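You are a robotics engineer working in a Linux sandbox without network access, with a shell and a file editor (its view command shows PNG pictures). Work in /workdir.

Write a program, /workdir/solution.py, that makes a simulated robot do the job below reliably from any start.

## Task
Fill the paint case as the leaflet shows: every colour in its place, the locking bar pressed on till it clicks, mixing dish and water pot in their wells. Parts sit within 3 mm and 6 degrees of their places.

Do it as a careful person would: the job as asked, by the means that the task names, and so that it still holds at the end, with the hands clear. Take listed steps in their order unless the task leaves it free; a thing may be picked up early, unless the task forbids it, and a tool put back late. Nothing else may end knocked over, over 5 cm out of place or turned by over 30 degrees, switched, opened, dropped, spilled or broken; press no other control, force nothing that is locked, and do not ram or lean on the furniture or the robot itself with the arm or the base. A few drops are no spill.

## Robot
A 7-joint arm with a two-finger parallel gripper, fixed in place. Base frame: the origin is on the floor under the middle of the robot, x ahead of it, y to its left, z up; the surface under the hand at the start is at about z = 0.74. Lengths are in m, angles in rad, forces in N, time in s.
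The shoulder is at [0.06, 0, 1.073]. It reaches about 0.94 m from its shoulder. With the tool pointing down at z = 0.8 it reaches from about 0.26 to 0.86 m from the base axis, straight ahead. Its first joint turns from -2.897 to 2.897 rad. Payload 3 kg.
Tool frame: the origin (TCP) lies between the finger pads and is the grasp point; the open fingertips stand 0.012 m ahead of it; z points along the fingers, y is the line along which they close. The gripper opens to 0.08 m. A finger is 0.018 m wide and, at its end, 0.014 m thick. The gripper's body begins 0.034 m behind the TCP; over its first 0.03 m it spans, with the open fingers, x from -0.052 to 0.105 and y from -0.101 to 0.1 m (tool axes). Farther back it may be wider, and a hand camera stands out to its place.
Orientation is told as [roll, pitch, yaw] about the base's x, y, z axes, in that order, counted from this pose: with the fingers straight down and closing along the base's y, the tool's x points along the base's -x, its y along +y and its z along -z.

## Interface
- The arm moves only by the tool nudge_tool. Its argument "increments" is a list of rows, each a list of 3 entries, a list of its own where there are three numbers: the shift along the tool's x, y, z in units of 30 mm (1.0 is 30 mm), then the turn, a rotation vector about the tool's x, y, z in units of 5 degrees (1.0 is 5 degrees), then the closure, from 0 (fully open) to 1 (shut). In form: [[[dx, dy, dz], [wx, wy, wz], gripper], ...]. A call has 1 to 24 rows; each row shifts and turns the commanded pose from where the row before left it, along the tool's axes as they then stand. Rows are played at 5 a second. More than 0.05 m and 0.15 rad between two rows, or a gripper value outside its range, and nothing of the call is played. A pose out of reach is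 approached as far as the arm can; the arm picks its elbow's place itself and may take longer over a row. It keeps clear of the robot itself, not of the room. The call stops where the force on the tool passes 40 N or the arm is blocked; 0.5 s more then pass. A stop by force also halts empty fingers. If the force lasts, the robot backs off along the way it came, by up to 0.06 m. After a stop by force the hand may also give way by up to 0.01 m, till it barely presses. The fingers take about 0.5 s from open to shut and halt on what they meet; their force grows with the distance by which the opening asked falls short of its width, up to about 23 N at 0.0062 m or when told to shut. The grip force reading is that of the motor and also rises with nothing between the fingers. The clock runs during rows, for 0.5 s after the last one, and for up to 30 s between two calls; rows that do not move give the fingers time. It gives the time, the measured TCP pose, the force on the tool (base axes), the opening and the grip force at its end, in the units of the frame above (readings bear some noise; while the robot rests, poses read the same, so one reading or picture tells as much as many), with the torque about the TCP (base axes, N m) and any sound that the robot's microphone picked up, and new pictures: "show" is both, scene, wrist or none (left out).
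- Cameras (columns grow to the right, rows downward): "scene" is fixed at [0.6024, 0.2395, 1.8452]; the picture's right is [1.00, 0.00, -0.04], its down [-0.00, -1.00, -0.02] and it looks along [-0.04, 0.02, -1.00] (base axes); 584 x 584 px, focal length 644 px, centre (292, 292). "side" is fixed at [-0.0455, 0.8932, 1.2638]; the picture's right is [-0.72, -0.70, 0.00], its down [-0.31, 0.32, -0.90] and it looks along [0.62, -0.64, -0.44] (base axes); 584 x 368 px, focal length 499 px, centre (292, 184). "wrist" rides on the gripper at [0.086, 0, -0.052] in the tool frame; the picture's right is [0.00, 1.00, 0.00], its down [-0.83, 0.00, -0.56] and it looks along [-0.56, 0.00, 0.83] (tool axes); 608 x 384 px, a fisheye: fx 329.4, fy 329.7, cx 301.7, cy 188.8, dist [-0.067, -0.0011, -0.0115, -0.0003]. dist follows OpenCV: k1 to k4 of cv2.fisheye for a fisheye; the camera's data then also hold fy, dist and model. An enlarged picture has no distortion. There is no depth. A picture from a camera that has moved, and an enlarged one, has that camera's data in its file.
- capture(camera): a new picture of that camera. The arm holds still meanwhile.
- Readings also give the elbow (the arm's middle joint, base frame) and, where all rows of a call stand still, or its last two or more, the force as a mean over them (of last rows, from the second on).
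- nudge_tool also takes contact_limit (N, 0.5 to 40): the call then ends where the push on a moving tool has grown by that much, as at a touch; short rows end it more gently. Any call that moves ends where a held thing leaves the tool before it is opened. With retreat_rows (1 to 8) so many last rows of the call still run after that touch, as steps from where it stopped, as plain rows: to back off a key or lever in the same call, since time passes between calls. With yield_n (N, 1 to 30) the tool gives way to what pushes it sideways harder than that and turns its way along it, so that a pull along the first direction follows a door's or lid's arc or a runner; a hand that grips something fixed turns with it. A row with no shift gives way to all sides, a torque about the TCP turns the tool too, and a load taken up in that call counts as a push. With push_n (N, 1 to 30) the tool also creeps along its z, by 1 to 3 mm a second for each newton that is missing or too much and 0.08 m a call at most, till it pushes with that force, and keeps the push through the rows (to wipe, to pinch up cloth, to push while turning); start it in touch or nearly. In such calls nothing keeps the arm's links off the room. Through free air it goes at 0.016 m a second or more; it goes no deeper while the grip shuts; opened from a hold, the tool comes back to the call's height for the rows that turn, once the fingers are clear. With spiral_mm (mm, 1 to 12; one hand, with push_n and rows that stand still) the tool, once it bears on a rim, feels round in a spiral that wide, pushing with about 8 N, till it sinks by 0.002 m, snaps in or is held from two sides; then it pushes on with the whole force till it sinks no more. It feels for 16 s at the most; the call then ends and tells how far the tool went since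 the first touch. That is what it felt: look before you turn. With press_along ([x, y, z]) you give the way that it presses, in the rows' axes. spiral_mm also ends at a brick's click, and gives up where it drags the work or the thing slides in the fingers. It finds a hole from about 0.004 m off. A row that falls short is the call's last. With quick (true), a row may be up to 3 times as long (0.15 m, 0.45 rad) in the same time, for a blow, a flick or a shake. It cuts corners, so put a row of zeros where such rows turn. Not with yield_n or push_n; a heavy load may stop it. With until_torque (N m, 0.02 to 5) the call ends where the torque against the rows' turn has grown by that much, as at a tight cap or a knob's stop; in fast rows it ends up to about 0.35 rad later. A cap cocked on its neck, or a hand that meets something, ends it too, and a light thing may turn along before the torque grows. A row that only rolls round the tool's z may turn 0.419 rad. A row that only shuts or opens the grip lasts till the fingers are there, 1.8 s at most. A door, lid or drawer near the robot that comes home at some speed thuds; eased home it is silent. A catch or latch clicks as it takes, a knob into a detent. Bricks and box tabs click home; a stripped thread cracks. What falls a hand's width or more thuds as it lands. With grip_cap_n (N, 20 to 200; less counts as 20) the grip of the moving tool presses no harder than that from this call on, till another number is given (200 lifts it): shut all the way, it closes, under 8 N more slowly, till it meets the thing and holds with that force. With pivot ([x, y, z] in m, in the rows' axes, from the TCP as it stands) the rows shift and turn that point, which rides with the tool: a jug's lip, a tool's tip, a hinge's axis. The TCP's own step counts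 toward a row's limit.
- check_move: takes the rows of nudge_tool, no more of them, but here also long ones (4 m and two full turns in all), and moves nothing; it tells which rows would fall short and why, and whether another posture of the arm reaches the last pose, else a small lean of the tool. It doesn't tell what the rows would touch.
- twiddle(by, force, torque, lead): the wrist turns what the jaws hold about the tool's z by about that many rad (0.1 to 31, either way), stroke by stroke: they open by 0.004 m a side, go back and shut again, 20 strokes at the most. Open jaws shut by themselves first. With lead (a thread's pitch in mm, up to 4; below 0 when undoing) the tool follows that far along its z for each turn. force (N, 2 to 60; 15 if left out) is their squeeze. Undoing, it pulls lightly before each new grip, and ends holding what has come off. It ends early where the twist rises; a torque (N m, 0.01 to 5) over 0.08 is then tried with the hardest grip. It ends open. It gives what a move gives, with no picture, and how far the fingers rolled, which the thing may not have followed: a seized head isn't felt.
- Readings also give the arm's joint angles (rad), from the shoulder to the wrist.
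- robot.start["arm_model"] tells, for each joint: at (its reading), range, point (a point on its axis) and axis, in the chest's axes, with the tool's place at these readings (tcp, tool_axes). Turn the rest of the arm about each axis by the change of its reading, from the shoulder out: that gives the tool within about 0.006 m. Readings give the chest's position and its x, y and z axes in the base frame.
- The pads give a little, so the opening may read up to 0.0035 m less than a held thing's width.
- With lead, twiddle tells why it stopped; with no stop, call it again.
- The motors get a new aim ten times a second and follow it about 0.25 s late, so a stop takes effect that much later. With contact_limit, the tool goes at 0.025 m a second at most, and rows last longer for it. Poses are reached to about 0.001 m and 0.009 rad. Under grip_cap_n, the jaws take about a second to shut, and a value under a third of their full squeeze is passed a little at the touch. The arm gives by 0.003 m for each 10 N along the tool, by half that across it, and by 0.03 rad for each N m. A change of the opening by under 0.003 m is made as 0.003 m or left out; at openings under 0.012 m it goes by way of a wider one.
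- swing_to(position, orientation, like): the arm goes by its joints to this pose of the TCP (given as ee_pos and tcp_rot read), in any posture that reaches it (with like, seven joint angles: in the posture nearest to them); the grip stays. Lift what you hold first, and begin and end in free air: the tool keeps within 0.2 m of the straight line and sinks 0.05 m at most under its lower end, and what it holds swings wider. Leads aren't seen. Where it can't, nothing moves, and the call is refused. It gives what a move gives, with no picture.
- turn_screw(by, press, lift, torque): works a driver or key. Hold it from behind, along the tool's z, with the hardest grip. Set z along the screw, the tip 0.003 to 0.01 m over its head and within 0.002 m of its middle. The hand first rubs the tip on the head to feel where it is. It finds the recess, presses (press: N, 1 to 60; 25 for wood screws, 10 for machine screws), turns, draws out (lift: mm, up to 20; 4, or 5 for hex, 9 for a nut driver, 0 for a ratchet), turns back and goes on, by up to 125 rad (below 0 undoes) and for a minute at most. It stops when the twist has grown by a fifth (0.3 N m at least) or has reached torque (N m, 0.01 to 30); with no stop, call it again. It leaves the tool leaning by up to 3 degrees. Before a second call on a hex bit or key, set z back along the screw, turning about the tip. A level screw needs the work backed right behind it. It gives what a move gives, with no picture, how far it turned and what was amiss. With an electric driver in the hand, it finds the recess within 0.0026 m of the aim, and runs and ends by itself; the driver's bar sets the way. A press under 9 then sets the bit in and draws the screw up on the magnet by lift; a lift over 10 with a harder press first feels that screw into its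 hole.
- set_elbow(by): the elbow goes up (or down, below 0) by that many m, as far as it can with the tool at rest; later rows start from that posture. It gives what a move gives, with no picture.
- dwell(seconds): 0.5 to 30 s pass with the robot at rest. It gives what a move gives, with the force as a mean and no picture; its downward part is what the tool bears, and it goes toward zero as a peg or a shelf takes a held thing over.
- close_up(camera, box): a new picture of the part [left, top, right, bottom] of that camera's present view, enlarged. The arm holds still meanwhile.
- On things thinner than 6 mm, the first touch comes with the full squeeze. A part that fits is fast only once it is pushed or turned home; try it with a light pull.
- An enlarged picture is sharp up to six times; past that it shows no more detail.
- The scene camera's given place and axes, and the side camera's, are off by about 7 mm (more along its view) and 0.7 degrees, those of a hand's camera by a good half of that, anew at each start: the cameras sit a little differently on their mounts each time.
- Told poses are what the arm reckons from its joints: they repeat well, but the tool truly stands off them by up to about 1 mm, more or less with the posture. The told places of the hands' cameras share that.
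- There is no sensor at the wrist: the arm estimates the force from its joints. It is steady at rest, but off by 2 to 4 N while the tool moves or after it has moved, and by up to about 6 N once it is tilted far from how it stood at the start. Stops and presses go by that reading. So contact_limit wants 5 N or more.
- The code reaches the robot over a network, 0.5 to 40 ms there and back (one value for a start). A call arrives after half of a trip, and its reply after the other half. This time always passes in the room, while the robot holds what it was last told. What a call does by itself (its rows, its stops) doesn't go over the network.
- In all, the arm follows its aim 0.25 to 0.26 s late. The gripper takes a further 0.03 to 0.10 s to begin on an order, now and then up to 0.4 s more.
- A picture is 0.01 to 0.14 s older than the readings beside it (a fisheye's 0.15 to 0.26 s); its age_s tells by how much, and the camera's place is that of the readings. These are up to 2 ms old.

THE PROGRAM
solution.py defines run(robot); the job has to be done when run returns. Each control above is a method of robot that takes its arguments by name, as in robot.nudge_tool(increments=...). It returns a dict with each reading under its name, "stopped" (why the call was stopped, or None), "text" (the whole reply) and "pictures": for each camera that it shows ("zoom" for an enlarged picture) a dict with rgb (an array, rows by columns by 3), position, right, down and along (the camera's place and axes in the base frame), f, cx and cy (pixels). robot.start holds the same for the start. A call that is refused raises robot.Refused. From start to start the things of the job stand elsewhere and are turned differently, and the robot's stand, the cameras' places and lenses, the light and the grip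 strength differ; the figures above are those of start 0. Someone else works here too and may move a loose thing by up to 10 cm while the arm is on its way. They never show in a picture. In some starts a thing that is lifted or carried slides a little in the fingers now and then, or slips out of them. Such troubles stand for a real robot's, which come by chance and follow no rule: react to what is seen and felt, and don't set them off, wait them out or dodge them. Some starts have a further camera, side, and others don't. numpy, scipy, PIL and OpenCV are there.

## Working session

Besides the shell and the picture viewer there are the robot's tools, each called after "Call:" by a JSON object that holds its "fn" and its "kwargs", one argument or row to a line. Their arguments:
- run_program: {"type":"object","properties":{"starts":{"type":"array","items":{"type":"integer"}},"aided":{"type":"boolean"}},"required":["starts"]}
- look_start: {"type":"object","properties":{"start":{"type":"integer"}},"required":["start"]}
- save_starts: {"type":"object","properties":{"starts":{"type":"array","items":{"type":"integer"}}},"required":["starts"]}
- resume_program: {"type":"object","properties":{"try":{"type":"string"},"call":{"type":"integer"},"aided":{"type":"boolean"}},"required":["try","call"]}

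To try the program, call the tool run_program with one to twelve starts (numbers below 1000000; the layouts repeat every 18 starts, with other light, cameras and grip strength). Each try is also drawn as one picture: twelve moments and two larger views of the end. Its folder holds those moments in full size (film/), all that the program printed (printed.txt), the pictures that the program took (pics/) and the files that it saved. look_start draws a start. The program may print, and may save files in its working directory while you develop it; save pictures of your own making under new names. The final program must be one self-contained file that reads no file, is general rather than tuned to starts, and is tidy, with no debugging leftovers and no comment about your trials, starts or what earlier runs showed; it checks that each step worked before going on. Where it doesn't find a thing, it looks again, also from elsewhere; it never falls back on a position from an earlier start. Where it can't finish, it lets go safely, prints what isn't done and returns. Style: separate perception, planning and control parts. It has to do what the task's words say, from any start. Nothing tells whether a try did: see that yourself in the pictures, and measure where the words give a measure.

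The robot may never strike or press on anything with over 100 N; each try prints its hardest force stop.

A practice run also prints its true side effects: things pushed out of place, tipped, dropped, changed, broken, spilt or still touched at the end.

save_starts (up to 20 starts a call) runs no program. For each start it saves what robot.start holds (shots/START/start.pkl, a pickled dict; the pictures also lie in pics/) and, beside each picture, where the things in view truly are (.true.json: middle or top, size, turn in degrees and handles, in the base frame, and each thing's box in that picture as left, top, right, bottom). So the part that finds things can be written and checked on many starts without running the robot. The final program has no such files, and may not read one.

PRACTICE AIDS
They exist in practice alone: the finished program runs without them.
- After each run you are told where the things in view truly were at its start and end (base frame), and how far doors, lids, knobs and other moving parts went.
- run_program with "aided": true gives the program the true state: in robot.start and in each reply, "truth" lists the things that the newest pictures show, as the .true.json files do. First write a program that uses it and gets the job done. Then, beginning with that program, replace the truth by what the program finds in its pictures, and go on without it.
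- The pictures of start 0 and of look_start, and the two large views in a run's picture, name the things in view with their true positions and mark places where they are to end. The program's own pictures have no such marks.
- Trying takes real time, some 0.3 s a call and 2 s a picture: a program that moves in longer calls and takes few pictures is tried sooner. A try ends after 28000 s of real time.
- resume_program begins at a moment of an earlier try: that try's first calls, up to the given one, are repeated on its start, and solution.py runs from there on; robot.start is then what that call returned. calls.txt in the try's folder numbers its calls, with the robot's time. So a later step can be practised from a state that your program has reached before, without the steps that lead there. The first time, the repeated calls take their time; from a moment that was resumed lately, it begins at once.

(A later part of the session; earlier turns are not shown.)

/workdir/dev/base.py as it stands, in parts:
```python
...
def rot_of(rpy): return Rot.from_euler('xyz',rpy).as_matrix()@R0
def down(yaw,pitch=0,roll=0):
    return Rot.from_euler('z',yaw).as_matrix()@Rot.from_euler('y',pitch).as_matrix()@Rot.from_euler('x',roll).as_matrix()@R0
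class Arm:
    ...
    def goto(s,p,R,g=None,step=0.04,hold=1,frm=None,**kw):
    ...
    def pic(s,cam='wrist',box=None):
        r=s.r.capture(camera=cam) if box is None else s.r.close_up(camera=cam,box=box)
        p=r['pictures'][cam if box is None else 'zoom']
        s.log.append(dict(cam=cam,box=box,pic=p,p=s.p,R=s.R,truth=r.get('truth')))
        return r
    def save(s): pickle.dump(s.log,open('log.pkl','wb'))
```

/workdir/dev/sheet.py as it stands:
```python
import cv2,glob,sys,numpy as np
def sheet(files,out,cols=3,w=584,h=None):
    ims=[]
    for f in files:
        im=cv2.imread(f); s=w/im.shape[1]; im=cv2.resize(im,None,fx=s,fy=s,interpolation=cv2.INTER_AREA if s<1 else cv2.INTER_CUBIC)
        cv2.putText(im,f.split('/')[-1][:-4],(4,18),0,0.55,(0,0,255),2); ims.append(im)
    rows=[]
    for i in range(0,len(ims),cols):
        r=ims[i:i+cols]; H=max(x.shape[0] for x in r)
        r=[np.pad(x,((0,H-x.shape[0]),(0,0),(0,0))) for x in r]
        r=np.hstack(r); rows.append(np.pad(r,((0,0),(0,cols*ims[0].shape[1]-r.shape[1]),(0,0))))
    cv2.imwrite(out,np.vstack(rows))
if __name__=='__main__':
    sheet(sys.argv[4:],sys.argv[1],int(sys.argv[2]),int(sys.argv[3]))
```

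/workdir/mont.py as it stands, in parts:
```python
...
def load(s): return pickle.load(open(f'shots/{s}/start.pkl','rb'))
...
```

View /workdir/v/a.png

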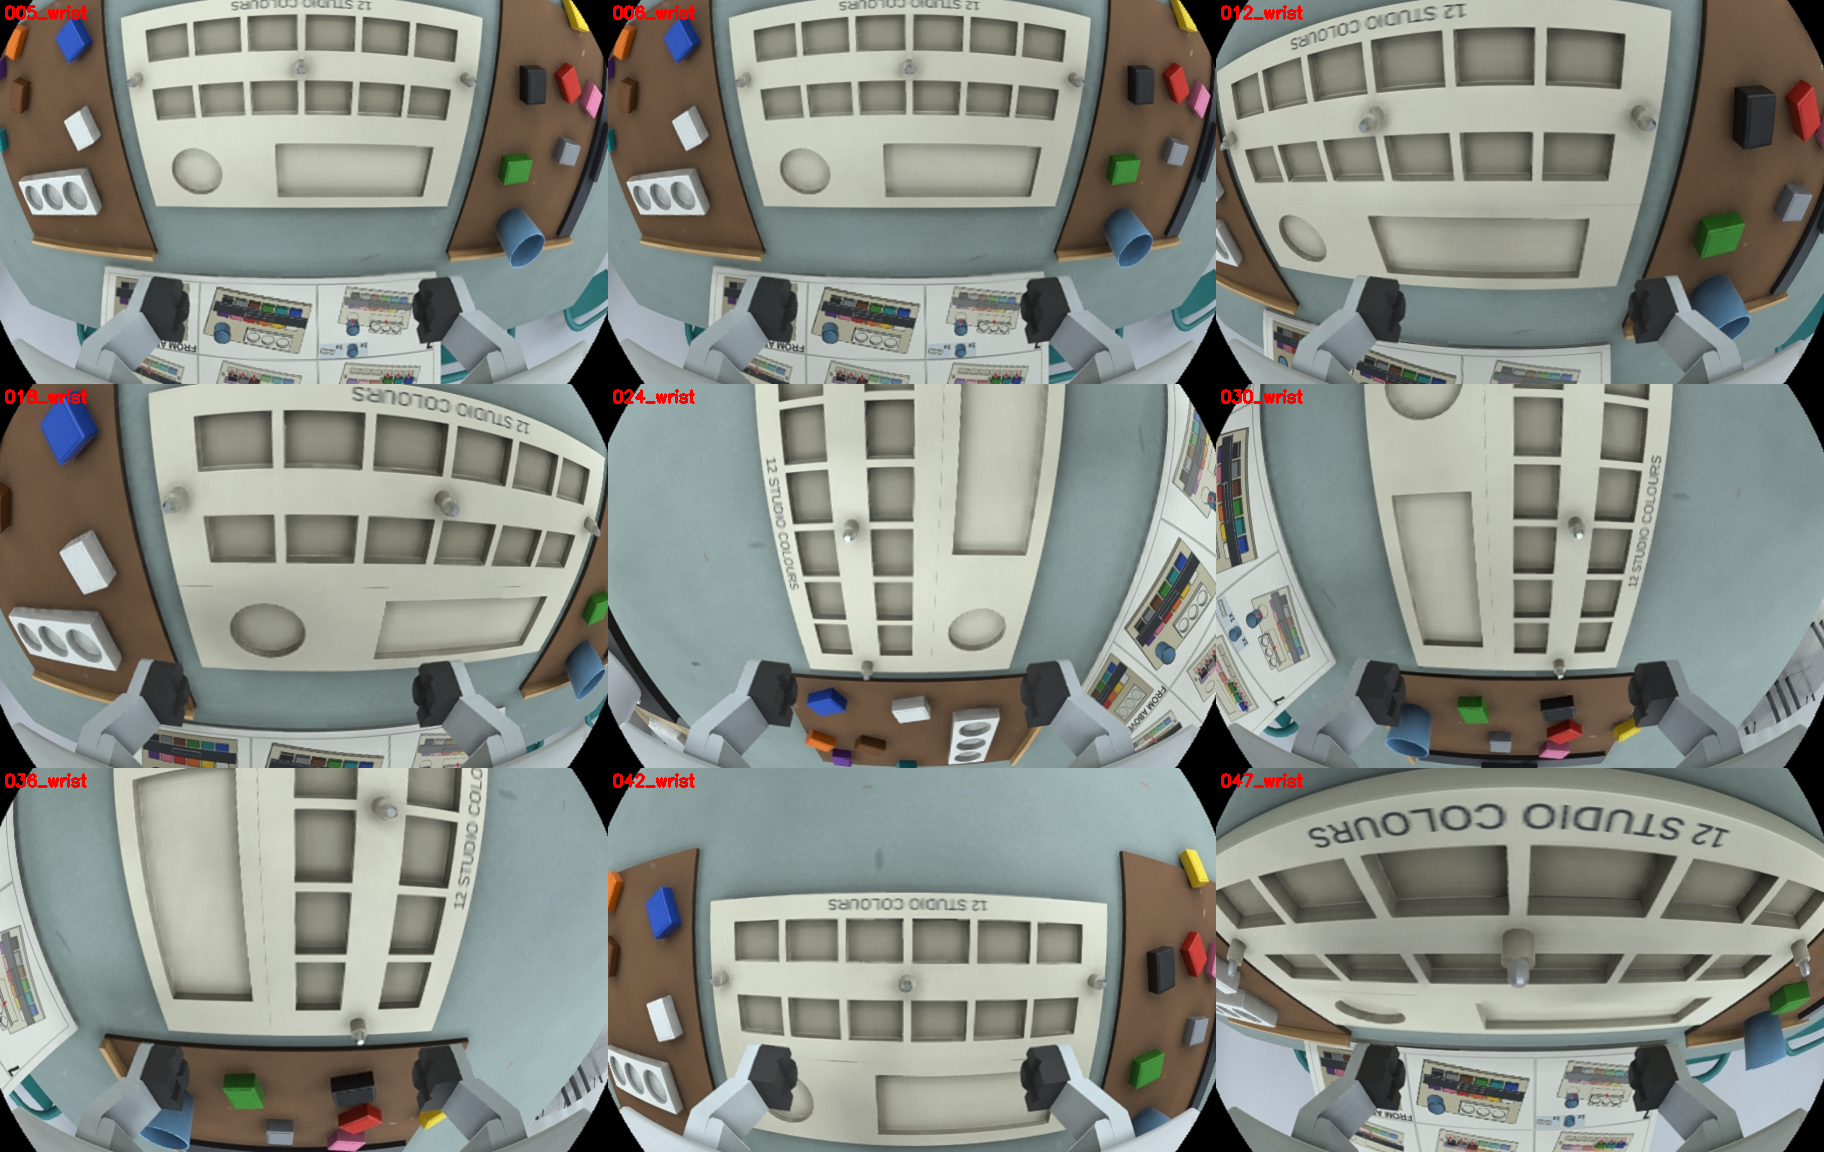

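View /workdir/v/b.png

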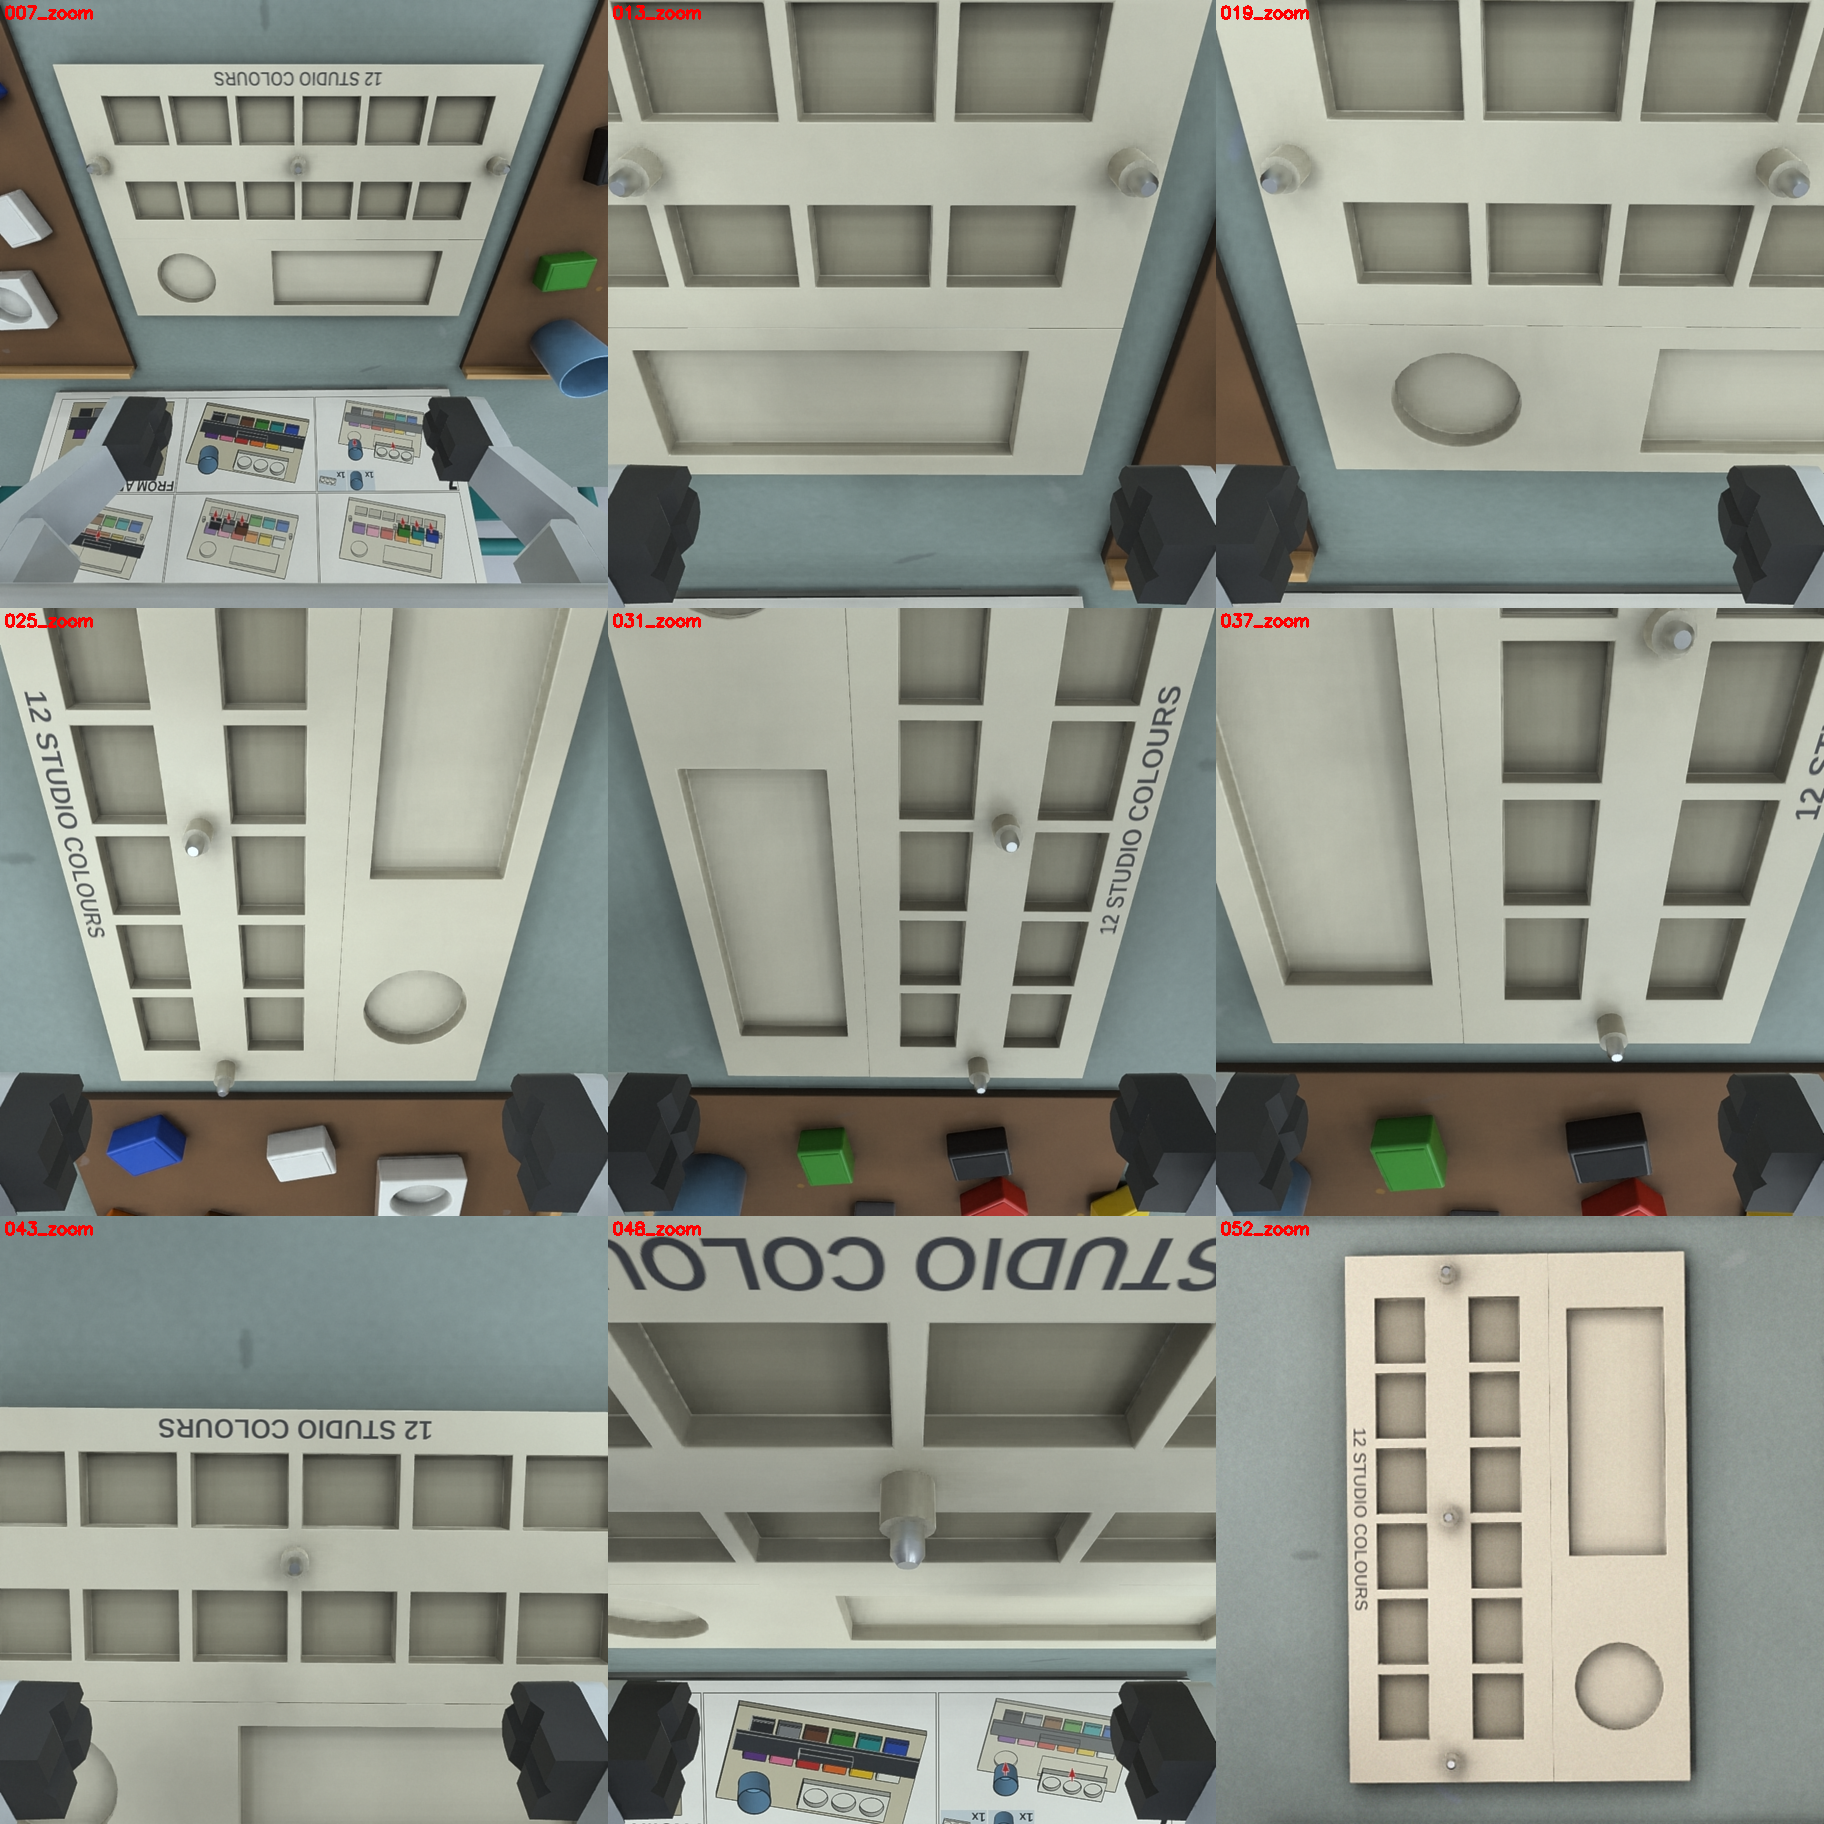

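```bash
cd /workdir; cat > dev/vis.py <<'E'
import numpy as np, cv2, pickle
from scipy.spatial.transform import Rotation as Rot
from scipy.optimize import least_squares
from scipy.ndimage import map_coordinates, gaussian_filter1d
def camR(p):
    R=np.array([p['right'],p['down'],p['along']],float).T
    u,_,v=np.linalg.svd(R); return u@v
def proj(p,X,e=np.zeros(6)):
    R=camR(p); c=np.array(p['position'])+R@e[:3]; R=R@Rot.from_rotvec(e[3:6]).as_matrix()
    q=(X-c)@R
    if p.get('model')=='fisheye':
        r=np.hypot(q[:,0],q[:,1]); t=np.arctan2(r,q[:,2]); k=p['dist']
        d=t*(1+k[0]*t**2+k[1]*t**4+k[2]*t**6+k[3]*t**8)/np.maximum(r,1e-9)
        return np.c_[p['f']*q[:,0]*d+p['cx'],p['fy']*q[:,1]*d+p['cy']]
    return np.c_[p['f']*q[:,0]/q[:,2]+p['cx'],p['f']*q[:,1]/q[:,2]+p['cy']]
def rect(cx,cy,a,b,z,n=6):
    P=[];N=[]
    for t in np.linspace(-.8,.8,n):
        for s in(-1,1):
            P+= [[cx+t*a/2,cy+s*b/2,z],[cx+s*a/2,cy+t*b/2,z]]; N+=[[0,s,0],[s,0,0]]
    return np.array(P),np.array(N,float)
def circ(cx,cy,d,z,n=30):
    t=np.arange(n)*2*np.pi/n; N=np.c_[np.cos(t),np.sin(t),0*t]
    return N*d/2+[cx,cy,z],N
def search(gray,uv,n,rng):
    s=np.arange(-rng,rng+.01,.25); t=np.c_[-n[:,1],n[:,0]]
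    prof=0
    for k in(-2,-1,0,1,2):
        pts=uv[:,None]+s[None,:,None]*n[:,None]+k*t[:,None]
        prof=prof+map_coordinates(gray,[pts[...,1],pts[...,0]],order=1,mode='nearest')/5
    g=gaussian_filter1d(prof,2.5,axis=1,order=1,mode='nearest')*4
    i=np.clip(g.argmax(1),1,len(s)-2); r=np.arange(len(i))
    a,b,c=g[r,i-1],g[r,i],g[r,i+1]
    off=np.clip(.5*(a-c)/np.minimum(a-2*b+c,-1e-9),-1,1)
    return s[i]+off*.25,b
E
cat > dev/m1.py <<'E'
import sys; sys.path.insert(0,'dev')
from vis import *
L=pickle.load(open('runs/003_start0/log.pkl','rb'))
V=[l for l in L if l['cam']=='wrist' and (l['box'] is not None)==(sys.argv[1]=='z')]
names='x y z yaw ex ey ez rx ry rz wa wb pitch u0 v1 v2 da db du dv pd pu pv L W pixx pixy f'.split()
x0=np.array([.62,.27,.752,-np.pi/2,0,0,0,0,0,0,.035,.027,.04,0,-.061,-.011,.131,.051,-.0466,.0527,.0464,.088,.053,.28,.18,0,0,0])
def model(x):
    d=dict(zip(names,x)); parts=[]
    for v in(d['v1'],d['v2']):
        for i in range(6): parts.append(rect(d['u0']+(i-2.5)*d['pitch'],v,d['wa'],d['wb'],0))
    parts+=[rect(d['du'],d['dv'],d['da'],d['db'],0,14),circ(d['pu'],d['pv'],d['pd'],0)]
    P,N=rect(0,0,d['L'],d['W'],0,30); parts.append((P,-N))
    P=np.vstack([p[0] for p in parts]);N=np.vstack([p[1] for p in parts])
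    R=Rot.from_euler('z',x[3]).as_matrix()
    return P@R.T+x[:3],N@R.T
def pj(p,X,x,e=0):
    c=np.array([p['cx'],p['cy']])
    return (proj(p,X,x[4:10]+e)-c)*(1+x[27])+c+x[25:27]
x=x0.copy()
for it,rng in enumerate([14,10,6,4,3,2.5,2.5]):
    P,N=model(x); obs=[]
    for l in V:
        p=l['pic']; g=cv2.cvtColor(p['rgb'],cv2.COLOR_RGB2GRAY).astype(np.float32)
        uv=pj(p,P,x); T=np.cross(N,[0,0,1]); t=pj(p,P+T*1e-4,x)-uv; t/=np.linalg.norm(t,axis=1)[:,None]
        n=np.c_[-t[:,1],t[:,0]]; n*=np.sign(((pj(p,P+N*1e-4,x)-uv)*n).sum(1))[:,None]
        o,s=search(g,uv,n,rng)
        ok=(uv[:,0]>15)&(uv[:,0]<g.shape[1]-15)&(uv[:,1]>15)&(uv[:,1]<g.shape[0]*.75)&(s>4)&(abs(o)<rng-.3)&((P-p['position'])@p['along']>.02)
        obs.append((p,ok,(uv+o[:,None]*n)[ok],n[ok]))
    free=np.arange(10) if it<2 else np.arange(27 if len(sys.argv)<3 else 28)
    def res(y):
        xx=x.copy(); xx[free]=y; P,_=model(xx)
        return np.concatenate([((pj(p,P[ok],xx)-q)*n).sum(1) for p,ok,q,n in obs])
    s=least_squares(res,x[free],loss='cauchy',f_scale=rng/6,x_scale=1e-3); x[free]=s.x
    print(rng,len(s.fun),np.median(abs(s.fun)))
print({k:round(v*1e3,2) for k,v in zip(names,x)})
P,_=model(x)
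for p,ok,q,n in obs:
    f=lambda e:((pj(p,P[ok],x,e)-q)*n).sum(1)
    s=least_squares(f,np.zeros(6),loss='cauchy',f_scale=.4,x_scale=1e-3)
    print(ok.sum(),np.median(abs(f(np.zeros(6)))).round(3),np.median(abs(s.fun)).round(3),(s.x*1e3).round(2))
E
python3 dev/m1.py z; python3 dev/m1.py z f;  python3 dev/m1.py f
```

```text
14 2241 0.4027420112491893
10 2258 0.37691166559204714
6 2257 0.18874200105504318
4 2251 0.16249797138296393
3 2249 0.15492865672468054
2.5 2251 0.1499059685674165
2.5 2250 0.14967224219294228
{'x': np.float64(620.08), 'y': np.float64(270.13), 'z': np.float64(752.86), 'yaw': np.float64(-1572.53), 'ex': np.float64(0.32), 'ey': np.float64(0.73), 'ez': np.float64(-2.48), 'rx': np.float64(1.94), 'ry': np.float64(-1.88), 'rz': np.float64(1.34), 'wa': np.float64(35.14), 'wb': np.float64(27.09), 'pitch': np.float64(39.99), 'u0': np.float64(-0.0), 'v1': np.float64(-61.04), 'v2': np.float64(-11.14), 'da': np.float64(131.7), 'db': np.float64(51.51), 'du': np.float64(-45.05), 'dv': np.float64(52.99), 'pd': np.float64(46.46), 'pu': np.float64(89.87), 'pv': np.float64(52.73), 'L': np.float64(279.71), 'W': np.float64(179.86), 'pixx': np.float64(-425.02), 'pixy': np.float64(-22.09), 'f': np.float64(0.0)}
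494 0.083 0.07 [ 0.09 -0.55 -0.18 -2.32 -0.29 -0.17]
213 0.123 0.127 [ 0.02 -0.26  0.04 -1.71  0.    0.13]
219 0.275 0.098 [ 0.06 -0.07  0.22 -1.12 -0.53 -0.33]
327 0.2 0.091 [ 0.27 -0.4  -0.07 -1.38 -1.37 -0.19]
319 0.124 0.107 [ 0.17 -0.09 -0.05 -0.47 -0.63  0.01]
213 0.187 0.117 [ 0.14 -0.13 -0.11 -0.29 -0.58  0.15]
274 0.213 0.098 [ 0.34  0.21 -0.2   0.99  0.84 -0.11]
191 0.509 0.236 [-0.06  0.06  0.51  0.2  -1.55 -0.68]
14 2241 0.4027420112491893
10 2258 0.37691166559204714
6 2257 0.18587947474850577
4 2246 0.16475946347500464
3 2245 0.154959999006695
2.5 2245 0.1516176626440736
2.5 2245 0.15128982576360492
{'x': np.float64(620.08), 'y': np.float64(270.13), 'z': np.float64(752.84), 'yaw': np.float64(-1572.95), 'ex': np.float64(0.34), 'ey': np.float64(0.8), 'ez': np.float64(-1.8), 'rx': np.float64(2.69), 'ry': np.float64(-2.08), 'rz': np.float64(1.66), 'wa': np.float64(35.15), 'wb': np.float64(27.1), 'pitch': np.float64(39.99), 'u0': np.float64(-0.01), 'v1': np.float64(-61.05), 'v2': np.float64(-11.15), 'da': np.float64(131.73), 'db': np.float64(51.53), 'du': np.float64(-45.06), 'dv': np.float64(52.98), 'pd': np.float64(46.5), 'pu': np.float64(89.89), 'pv': np.float64(52.76), 'L': np.float64(279.71), 'W': np.float64(179.93), 'pixx': np.float64(-435.87), 'pixy': np.float64(-193.67), 'f': np.float64(-3.6)}
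494 0.106 0.09 [ 0.13 -0.61 -0.02 -2.45 -0.43 -0.24]
212 0.101 0.12 [ 0.04 -0.2  -0.03 -1.36 -0.08  0.08]
216 0.19 0.086 [ 0.06 -0.09  0.1  -0.97 -0.51 -0.25]
327 0.181 0.09 [ 0.24 -0.33 -0.04 -1.13 -1.23 -0.12]
319 0.125 0.106 [ 0.19 -0.02 -0.02 -0.17 -0.69  0.06]
213 0.205 0.119 [ 0.13 -0.13 -0.22 -0.17 -0.67  0.19]
274 0.214 0.09 [ 0.34  0.08 -0.16  0.33  1.03 -0.02]
190 0.506 0.245 [-0.09 -0.03  0.18  0.1  -1.24 -1.1 ]
14 3647 0.3240504447087395
10 3669 0.30193260487433543
6 3659 0.20282810684567315
4 3660 0.19654982783658298
3 3655 0.1876126195679928
2.5 3649 0.18615742461788667
2.5 3649 0.18573919203645584
{'x': np.float64(619.97), 'y': np.float64(270.21), 'z': np.float64(752.97), 'yaw': np.float64(-1572.45), 'ex': np.float64(0.38), 'ey': np.float64(1.06), 'ez': np.float64(-2.43), 'rx': np.float64(0.61), 'ry': np.float64(5.87), 'rz': np.float64(1.65), 'wa': np.float64(35.05), 'wb': np.float64(27.05), 'pitch': np.float64(39.98), 'u0': np.float64(0.03), 'v1': np.float64(-60.9), 'v2': np.float64(-10.98), 'da': np.float64(131.52), 'db': np.float64(51.52), 'du': np.float64(-44.96), 'dv': np.float64(52.94), 'pd': np.float64(46.25), 'pu': np.float64(89.82), 'pv': np.float64(52.66), 'L': np.float64(279.74), 'W': np.float64(179.9), 'pixx': np.float64(1815.9), 'pixy': np.float64(359.52), 'f': np.float64(0.0)}
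454 0.134 0.073 [ 0.43 -0.37 -0.24 -1.56 -1.29  0.19]
454 0.135 0.075 [ 0.41 -0.35 -0.24 -1.5  -1.22  0.24]
452 0.151 0.084 [ 0.07 -0.33 -0.03 -1.62 -0.79 -0.32]
468 0.214 0.111 [ 0.1   0.08  0.14 -0.15 -0.89 -0.63]
385 0.203 0.108 [ 0.63 -0.56 -0.2  -1.77 -3.07 -1.12]
383 0.143 0.129 [ 0.16 -0.31 -0.09 -1.4  -0.6   0.35]
270 0.182 0.125 [ 0.17 -0.44 -0.22 -2.07 -0.72  0.11]
358 0.455 0.143 [ 0.42  0.25 -0.38  0.79  0.76 -0.67]
425 0.356 0.11 [ 0.08 -0.14  0.55 -0.54 -2.85 -0.85]
```

```bash
cd /workdir; cat > dev/t.py <<'E'
import sys; sys.path.insert(0,'dev')
from vis import *
from base import *
np.set_printoptions(suppress=True,precision=2,linewidth=200)
for s in range(18):
    d=pickle.load(open(f'shots/{s}/start.pkl','rb')); m=d['arm_model']; c=d['pictures']['wrist']
    p=np.array(m['tcp'])+d['chest position']; R=np.array(m['tool_axes']).T
    R2=rot_of(d['tcp_rot']); p2=np.array(d['ee_pos'])
    M=np.array([[0,1,0],[-.8266,0,-.5628],[-.5628,0,.8266]]).T
    print(s,R.T@(c['position']-p)*1e3,Rot.from_matrix(R.T@camR(c)@M.T).as_rotvec()*1e3,'|',R2.T@(c['position']-p2)*1e3,Rot.from_matrix(R2.T@camR(c)@M.T).as_rotvec()*1e3, c['cx'],c['cy'],c['fy'],c['dist'])
E
python3 dev/t.py
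cat > dev/e2.py <<'E'
def run(robot):
    a=Arm(robot)
    T={t['name'].split()[0]:t for t in robot.start['truth']}
    def camerr(r,p,R):
        c=r['pictures']['wrist']; Rc=np.array([c['right'],c['down'],c['along']]).T
        M=np.array([[0,1,0],[-.8266,0,-.5628],[-.5628,0,.8266]]).T
        Rt=Rc@M.T; pt=c['position']-Rt@np.array([.0867,0,-.0522])
        print('   cam says err',((pt-p)*1e3).round(2),(Rot.from_matrix(Rt@R.T).as_rotvec()*1e3).round(1))
    cmd=[a.p,a.R]
    def go(p,R,g=None,pic=True,**kw):
        p=np.array(p,float)
        r=a.goto(p,R,g,frm=tuple(cmd),**kw); cmd[:]=[p,R]
        if pic: camerr(a.pic(),p,R)
        return r
    w=T['white']; c=np.array(w['centre']); R=down(np.radians(w['yaw']+180))
    go([c[0],c[1],0.86],R,1-.042/.08)
    a.pic(box=[200,30,400,230])
    go([c[0],c[1],0.80],R)
    a.pic(box=[200,110,400,310])
    go([c[0],c[1],0.767],R,step=.01)
    go([c[0],c[1],0.767],R,1,hold=3)
    go([c[0],c[1],0.82],R)
    a.pic(box=[222,224,382,384])
    R=down(np.pi/2); t=np.array([.62008-.011,.27013+.1,0.79])
    go(t+[0,0,.03],R)
    go(t,R)
    a.pic(box=[150,84,450,384]); a.pic(box=[222,224,382,384])
    for d in ([.0003,0,0],[.0006,0,0],[.001,0,0],[.0005,0,0],[0,0,0],[0,.0005,0],[0,.001,0],[0,0,0]):
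        go(t+d,R)
    go(t-[0,0,.012],R,step=.005)
    for z in (.774,.772,.770,.768,.766,.764,.762):
        r=go([t[0],t[1],z],R,step=.002,hold=2,pic=False)
        if r['wrist_force'][2]>12: break
    a.pic(); a.pic(box=[222,224,382,384])
    go(cmd[0],R,1-.034/.08,hold=3)
    go(t+[0,0,.03],R)
    a.pic(box=[200,110,400,310])
    for p,R in [([.63,.55,.86],down(1.57)),([.60,.60,.83],down(0.6)),([.68,.50,.86],down(0.5)),([.69,0,.83],down(0)),([.69,0,.83],down(-1.57))]:
        go(p,R,0); a.pic(box=[154,0,454,300])
    a.save()
E
cat dev/base.py dev/e2.py > solution.py
```

```text
0 [ 86.83   0.23 -52.32] [-1.12  0.37 -0.32] | [ 86.7    0.1  -52.47] [-0.42  0.97 -1.12] 301.7 188.8 329.7 [-0.07 -0.   -0.01 -0.  ]
1 [ 86.72   0.18 -52.24] [ 0.22  2.4  -0.3 ] | [ 86.9    0.17 -52.07] [-0.62  2.8   0.1 ] 301.7 188.8 329.7 [-0.07 -0.   -0.01 -0.  ]
2 [ 86.28  -0.71 -52.33] [ 2.02  0.55 -1.64] | [ 86.4   -1.04 -52.2 ] [ 3.02  0.25 -2.64] 301.7 188.8 329.7 [-0.07 -0.   -0.01 -0.  ]
3 [ 87.1    0.14 -52.4 ] [-1.26 -0.28 -1.08] | [ 87.    0.2 -52.5] [-1.36 -0.28 -1.48] 301.7 188.8 329.7 [-0.07 -0.   -0.01 -0.  ]
4 [ 86.78  -0.46 -52.23] [-0.18 -0.34  0.7 ] | [ 86.9  -0.4 -52.2] [-0.23 -0.64  0.2 ] 301.7 188.8 329.7 [-0.07 -0.   -0.01 -0.  ]
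5 [ 87.1   0.2 -52.5] [ 0.39 -1.14  1.56] | [ 87.2   0.  -52.3] [ 0.49 -1.14  1.46] 301.7 188.8 329.7 [-0.07 -0.   -0.01 -0.  ]
6 [ 85.87  -0.44 -52.14] [0.41 1.3  1.76] | [ 86.    -0.45 -52.3 ] [0.51 0.8  1.56] 301.7 188.8 329.7 [-0.07 -0.   -0.01 -0.  ]
7 [ 85.54   0.26 -52.53] [-1.42 -0.22  0.93] | [ 85.7    0.57 -52.7 ] [-0.72  0.58  1.83] 301.7 188.8 329.7 [-0.07 -0.   -0.01 -0.  ]
8 [ 87.22   0.07 -52.47] [-0.66 -0.66  0.32] | [ 87.1   0.3 -52.2] [-0.16 -0.36  0.32] 301.7 188.8 329.7 [-0.07 -0.   -0.01 -0.  ]
9 [ 86.15  -0.6  -52.25] [0.03 1.9  0.36] | [ 86.04  -0.5  -52.26] [0.02 2.   1.47] 301.7 188.8 329.7 [-0.07 -0.   -0.01 -0.  ]
10 [ 86.44  -0.43 -52.5 ] [1.58 0.7  0.49] | [ 86.5   -0.4  -52.57] [1.28 1.5  0.99] 301.7 188.8 329.7 [-0.07 -0.   -0.01 -0.  ]
11 [ 86.72   0.09 -52.43] [ 0.71  1.   -0.1 ] | [ 87.     0.1  -52.27] [0.71 1.5  0.  ] 301.7 188.8 329.7 [-0.07 -0.   -0.01 -0.  ]
12 [ 86.49  -0.49 -52.21] [0.2  0.21 1.1 ] | [ 86.5  -0.7 -52.2] [-0.2   0.11  1.2 ] 301.7 188.8 329.7 [-0.07 -0.   -0.01 -0.  ]
13 [ 86.6   1.  -52.5] [ 0.39  0.86 -0.14] | [ 86.5   0.9 -52.4] [-0.01  0.86  0.16] 301.7 188.8 329.7 [-0.07 -0.   -0.01 -0.  ]
14 [ 87.18  -0.03 -52.13] [ 0.45 -0.28 -0.31] | [ 87.1   0.  -52.2] [ 0.5  -0.58 -0.01] 301.7 188.8 329.7 [-0.07 -0.   -0.01 -0.  ]
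15 [ 86.29   0.52 -52.31] [-0.35  0.24  0.12] | [ 86.3   0.5 -52.3] [-0.15  0.14 -0.28] 301.7 188.8 329.7 [-0.07 -0.   -0.01 -0.  ]
16 [ 86.95   0.31 -52.42] [0.59 0.18 0.88] | [ 87.    0.3 -52.7] [0.39 1.08 0.88] 301.7 188.8 329.7 [-0.07 -0.   -0.01 -0.  ]
17 [ 87.23   0.51 -52.22] [-2.62  1.26  0.32] | [ 87.09   0.47 -52.27] [-2.57  1.86 -0.18] 301.7 188.8 329.7 [-0.07 -0.   -0.01 -0.  ]
```

Call:
{"fn": "run_program", "kwargs": {
  "starts": [0],
  "aided": true
}}

```text
start 0: the program ran to its end; ended at 47 s after 66 calls; force stops 0; side effects: none; picture: runs/004_start0/film.png
truly, at the start (base frame, m): paint case middle [0.62, 0.27, 0.755], turned -90.0 degrees; white paint pan middle [0.622, 0.067, 0.754], turned -164.0 degrees; yellow paint pan middle [0.482, 0.539, 0.753], turned 12.0 degrees; orange paint pan middle [0.505, -0.026, 0.754], turned 146.0 degrees; red paint pan middle [0.564, 0.531, 0.754], turned -137.0 degrees; pink paint pan middle [0.571, 0.585, 0.754], turned 161.0 degrees; purple paint pan middle [0.525, -0.08, 0.754], turned -96.0 degrees; blue paint pan middle [0.535, 0.075, 0.754], turned 27.0 degrees; teal paint pan middle [0.615, -0.11, 0.754], turned -100.0 degrees; green paint pan middle [0.665, 0.48, 0.754], turned -82.0 degrees; brown paint pan middle [0.57, -0.028, 0.754], turned 152.0 degrees; grey paint pan middle [0.64, 0.559, 0.754], turned -93.0 degrees; black paint pan middle [0.577, 0.476, 0.754], turned 13.0 degrees; mixing dish middle [0.695, -0.01, 0.754], turned -87.0 degrees; water pot middle [0.74, 0.51, 0.771], turned -90.0 degrees; locking bar middle [0.63, 0.635, 0.757], turned 0.0 degrees
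truly, at the end (base frame, m): paint case middle [0.62, 0.27, 0.755], turned -90.0 degrees; white paint pan middle [0.609, 0.37, 0.754], turned -90.0 degrees; yellow paint pan middle [0.482, 0.539, 0.753], turned 12.0 degrees; orange paint pan middle [0.505, -0.026, 0.754], turned 146.0 degrees; red paint pan middle [0.564, 0.531, 0.754], turned -137.0 degrees; pink paint pan middle [0.571, 0.585, 0.754], turned 161.0 degrees; purple paint pan middle [0.525, -0.08, 0.754], turned -96.0 degrees; blue paint pan middle [0.535, 0.075, 0.754], turned 27.0 degrees; teal paint pan middle [0.615, -0.11, 0.754], turned -100.0 degrees; green paint pan middle [0.665, 0.48, 0.754], turned -82.0 degrees; brown paint pan middle [0.57, -0.028, 0.754], turned 152.0 degrees; grey paint pan middle [0.64, 0.559, 0.754], turned -93.0 degrees; black paint pan middle [0.577, 0.476, 0.754], turned 13.0 degrees; mixing dish middle [0.695, -0.01, 0.754], turned -87.0 degrees; water pot middle [0.74, 0.51, 0.771], turned -90.0 degrees; locking bar middle [0.63, 0.635, 0.757], turned 0.0 degrees
rad [ 4.  -0.  -3.8] F [0.7, -1.3, 0.1] w 0.0252 23.2 None 18.1
   cam says err [-0.91  0.15 -0.29] [ 3.5 -0.9 -2.6]
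goto [0.6091 0.3701 0.79  ] err mm [-0.28 -0.43 -0.6 ] rot mrad [ 4.  -0.  -3.8] F [1.0, -1.4, 0.2] w 0.0252 22.7 None 19.0
   cam says err [-0.88  0.14 -0.29] [ 3.5 -0.8 -3. ]
goto [0.6091 0.3701 0.778 ] err mm [ 0.12 -0.43 -0.1 ] rot mrad [ 4.  -2.  -3.8] F [0.9, -1.7, 0.5] w 0.0252 22.5 None 20.4
   cam says err [-0.43  0.07 -0.18] [ 3.7 -0.9 -2.3]
goto [0.6091 0.3701 0.774 ] err mm [ 0.22 -0.23 -0.2 ] rot mrad [ 4.  -2.  -3.8] F [1.6, 0.0, 1.3] w 0.0252 23.3 None 22.0
goto [0.6091 0.3701 0.772 ] err mm [ 0.22 -0.43 -0.4 ] rot mrad [ 4.  -2.  -3.8] F [1.3, 0.2, 0.7] w 0.0252 23.1 None 23.3
goto [0.6091 0.3701 0.77  ] err mm [ 0.22 -0.23  0.1 ] rot mrad [ 4.  -0.  -3.8] F [0.9, 0.4, 0.9] w 0.0252 22.5 None 24.7
goto [0.6091 0.3701 0.768 ] err mm [ 0.22 -0.53 -0.2 ] rot mrad [ 4.  -0.  -3.8] F [1.2, -0.9, -0.2] w 0.0252 23.4 None 26.0
goto [0.6091 0.3701 0.766 ] err mm [ 0.52 -0.23  1.  ] rot mrad [ 2.  -2.  -3.8] F [2.2, -1.6, 2.6] w 0.0252 22.7 None 27.3
goto [0.6091 0.3701 0.764 ] err mm [ 0.82 -0.03  3.  ] rot mrad [ 2.  -2.  -3.8] F [1.5, -2.1, 7.1] w 0.0252 23.1 None 28.7
goto [0.6091 0.3701 0.762 ] err mm [ 0.82 -0.03  5.  ] rot mrad [ 2.  -2.  -1.8] F [2.3, -2.5, 9.8] w 0.0252 22.9 None 30.0
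goto [0.6091 0.3701 0.762 ] err mm [ 0.52 -0.23  5.  ] rot mrad [ 4.  -2.  -3.8] F [2.5, -1.8, 0.6] w 0.0341 0.1 None 32.5
   cam says err [0.02 0.23 5.06] [ 3.  -1.3 -2.7]
goto [0.6091 0.3701 0.82  ] err mm [-0.28 -0.23 -0.9 ] rot mrad [ 4.  -2.  -3.8] F [0.9, -1.4, 1.6] w 0.0341 0.0 None 33.6
   cam says err [-0.47  0.54 -0.62] [ 3.2 -1.5 -2.6]
goto [0.63 0.55 0.86] err mm [ 0.  -0.3 -1.1] rot mrad [0. 0. 4.] F [0.6, -1.9, 1.8] w 0.0801 0.0 None 35.6
   cam says err [-0.42  0.41 -1.  ] [0.1 0.2 4.3]
goto [0.6  0.6  0.83] err mm [-0.5 -1.1 -0.8] rot mrad [ 0.  0. -1.] F [1.1, -0.6, 1.4] w 0.0801 0.2 None 38.0
   cam says err [-0.8  -0.84 -0.86] [ 0.6  1.3 -0.3]
goto [0.68 0.5  0.86] err mm [ 0.1 -0.1 -1.1] rot mrad [ 0.8  2.7 -1. ] F [0.2, -1.0, 1.0] w 0.0801 0.1 None 39.7
   cam says err [-0.06  0.26 -0.82] [ 0.9  3.5 -0.8]
goto [0.69 0.   0.83] err mm [ 0.6 -0.3  0. ] rot mrad [ 0. -3.  4.] F [1.4, -1.4, 0.4] w 0.0801 0.0 None 43.3
   cam says err [0.14 0.02 0.13] [ 0.7 -2.7  4.4]
goto [0.69 0.   0.83] err mm [ 0.7  0.8 -0.2] rot mrad [ 0.  0. -1.] F [0.5, -0.1, 0.4] w 0.0801 0.0 None 46.6
   cam says err [ 0.22  0.62 -0.3 ] [ 2.3 -0.6 -1. ]
```

```bash
cd /workdir; head -40 runs/004_start0/printed.txt | cut -c1-200; python3 dev/sheet.py v/b.png 4 480 $(ls runs/004_start0/pics/*zoom.png)
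```

```text
goto [0.622 0.067 0.86 ] err mm [-0.1 -0.3 -0.2] rot mrad [-3.4  1.1 -2.2] F [1.4, -1.0, 0.4] w 0.0421 0.2 None 1.8
   cam says err [-0.51  0.07 -0.08] [-3.1  0.  -2. ]
goto [0.622 0.067 0.8  ] err mm [-0.1  0.3  0. ] rot mrad [-2.9 -0.8 -2.3] F [1.1, -1.8, 1.0] w 0.0421 0.0 None 3.0
   cam says err [-0.28  0.87  0.08] [-2.6 -0.5 -2.2]
goto [0.622 0.067 0.767] err mm [0. 0. 0.] rot mrad [-2.9 -0.8 -2.3] F [0.9, -0.7, 0.6] w 0.0421 0.0 None 4.6
   cam says err [-0.27  0.39  0.3 ] [-2.5 -0.7 -2.1]
goto [0.622 0.067 0.767] err mm [0.  0.1 0.1] rot mrad [-2.9 -0.8 -2.3] F [1.0, -0.7, 0.8] w 0.0252 22.8 None 6.2
   cam says err [-0.26  0.42  0.32] [-2.3 -1.  -1.9]
goto [0.622 0.067 0.82 ] err mm [-0.3  0.2 -0.4] rot mrad [-2.9 -0.8 -2.3] F [0.4, -0.8, -0.4] w 0.0252 23.2 None 7.3
   cam says err [-0.48  0.67 -0.15] [-3.  -0.4 -2. ]
goto [0.6091 0.3701 0.82  ] err mm [-0.28 -0.23 -0.9 ] rot mrad [ 3.  -2.   0.2] F [1.9, -2.2, 0.3] w 0.0252 22.5 None 10.2
   cam says err [-1.05  0.55 -0.79] [ 3.5 -0.8 -1. ]
goto [0.6091 0.3701 0.79  ] err mm [-0.38 -0.23 -0.3 ] rot mrad [ 4.  -0.  -3.8] F [1.7, -1.5, 1.0] w 0.0252 22.0 None 11.1
   cam says err [-0.97 -0.05 -0.29] [ 3.6 -0.9 -3. ]
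goto [0.6094 0.3701 0.79  ] err mm [-0.58 -0.23 -0.1 ] rot mrad [ 4.  -0.  -3.8] F [1.9, -1.4, 1.0] w 0.0252 23.1 None 12.2
   cam says err [-1.16 -0.04 -0.08] [ 3.7 -1.1 -3. ]
goto [0.6097 0.3701 0.79  ] err mm [ 0.32 -0.53 -0.3 ] rot mrad [ 4.  -2.  -3.8] F [1.2, -1.4, 0.5] w 0.0252 22.6 None 13.2
   cam says err [-0.4   0.26 -0.19] [ 3.6 -0.7 -2.8]
goto [0.6101 0.3701 0.79  ] err mm [-0.18 -0.53 -0.3 ] rot mrad [ 4.  -0.  -3.8] F [1.2, -1.4, 0.4] w 0.0252 23.2 None 14.2
   cam says err [-0.81  0.36 -0.09] [ 3.6 -0.7 -2.8]
goto [0.6096 0.3701 0.79  ] err mm [ 0.32 -0.53 -0.3 ] rot mrad [ 4.  -0.  -3.8] F [1.3, -1.5, 0.6] w 0.0252 22.5 None 15.1
   cam says err [-0.31  0.26 -0.09] [ 3.6 -0.7 -2.8]
goto [0.6091 0.3701 0.79  ] err mm [-0.28 -0.53 -0.3 ] rot mrad [ 4.  -0.  -3.8] F [1.1, -1.4, 0.1] w 0.0252 22.9 None 16.1
   cam says err [-0.82  0.14 -0.3 ] [ 3.4 -0.7 -2.7]
goto [0.6091 0.3706 0.79  ] err mm [-0.18  0.37 -0.4 ] rot mrad [ 4.  -2.  -3.8] F [0.9, -1.4, 0.3] w 0.0252 23.0 None 17.1
   cam says err [-0.91  0.65 -0.19] [ 3.5 -1.  -2.5]
goto [0.6091 0.3711 0.79  ] err mm [-0.28 -0.23 -0.5 ] rot mrad [ 4.  -0.  -3.8] F [0.7, -1.3, 0.1] w 0.0252 23.2 None 18.1
   cam says err [-0.91  0.15 -0.29] [ 3.5 -0.9 -2.6]
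goto [0.6091 0.3701 0.79  ] err mm [-0.28 -0.43 -0.6 ] rot mrad [ 4.  -0.  -3.8] F [1.0, -1.4, 0.2] w 0.0252 22.7 None 19.0
   cam says err [-0.88  0.14 -0.29] [ 3.5 -0.8 -3. ]
goto [0.6091 0.3701 0.778 ] err mm [ 0.12 -0.43 -0.1 ] rot mrad [ 4.  -2.  -3.8] F [0.9, -1.7, 0.5] w 0.0252 22.5 None 20.4
   cam says err [-0.43  0.07 -0.18] [ 3.7 -0.9 -2.3]
goto [0.6091 0.3701 0.774 ] err mm [ 0.22 -0.23 -0.2 ] rot mrad [ 4.  -2.  -3.8] F [1.6, 0.0, 1.3] w 0.0252 23.3 None 22.0
goto [0.6091 0.3701 0.772 ] err mm [ 0.22 -0.43 -0.4 ] rot mrad [ 4.  -2.  -3.8] F [1.3, 0.2, 0.7] w 0.0252 23.1 None 23.3
goto [0.6091 0.3701 0.77  ] err mm [ 0.22 -0.23  0.1 ] rot mrad [ 4.  -0.  -3.8] F [0.9, 0.4, 0.9] w 0.0252 22.5 None 24.7
goto [0.6091 0.3701 0.768 ] err mm [ 0.22 -0.53 -0.2 ] rot mrad [ 4.  -0.  -3.8] F [1.2, -0.9, -0.2] w 0.0252 23.4 None 26.0
goto [0.6091 0.3701 0.766 ] err mm [ 0.52 -0.23  1.  ] rot mrad [ 2.  -2.  -3.8] F [2.2, -1.6, 2.6] w 0.0252 22.7 None 27.3
goto [0.6091 0.3701 0.764 ] err mm [ 0.82 -0.03  3.  ] rot mrad [ 2.  -2.  -3.8] F [1.5, -2.1, 7.1] w 0.0252 23.1 None 28.7
goto [0.6091 0.3701 0.762 ] err mm [ 0.82 -0.03  5.  ] rot mrad [ 2.  -2.  -1.8] F [2.3, -2.5, 9.8] w 0.0252 22.9 None 30.0
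goto [0.6091 0.3701 0.762 ] err mm [ 0.52 -0.23  5.  ] rot mrad [ 4.  -2.  -3.8] F [2.5, -1.8, 0.6] w 0.0341 0.1 None 32.5
```

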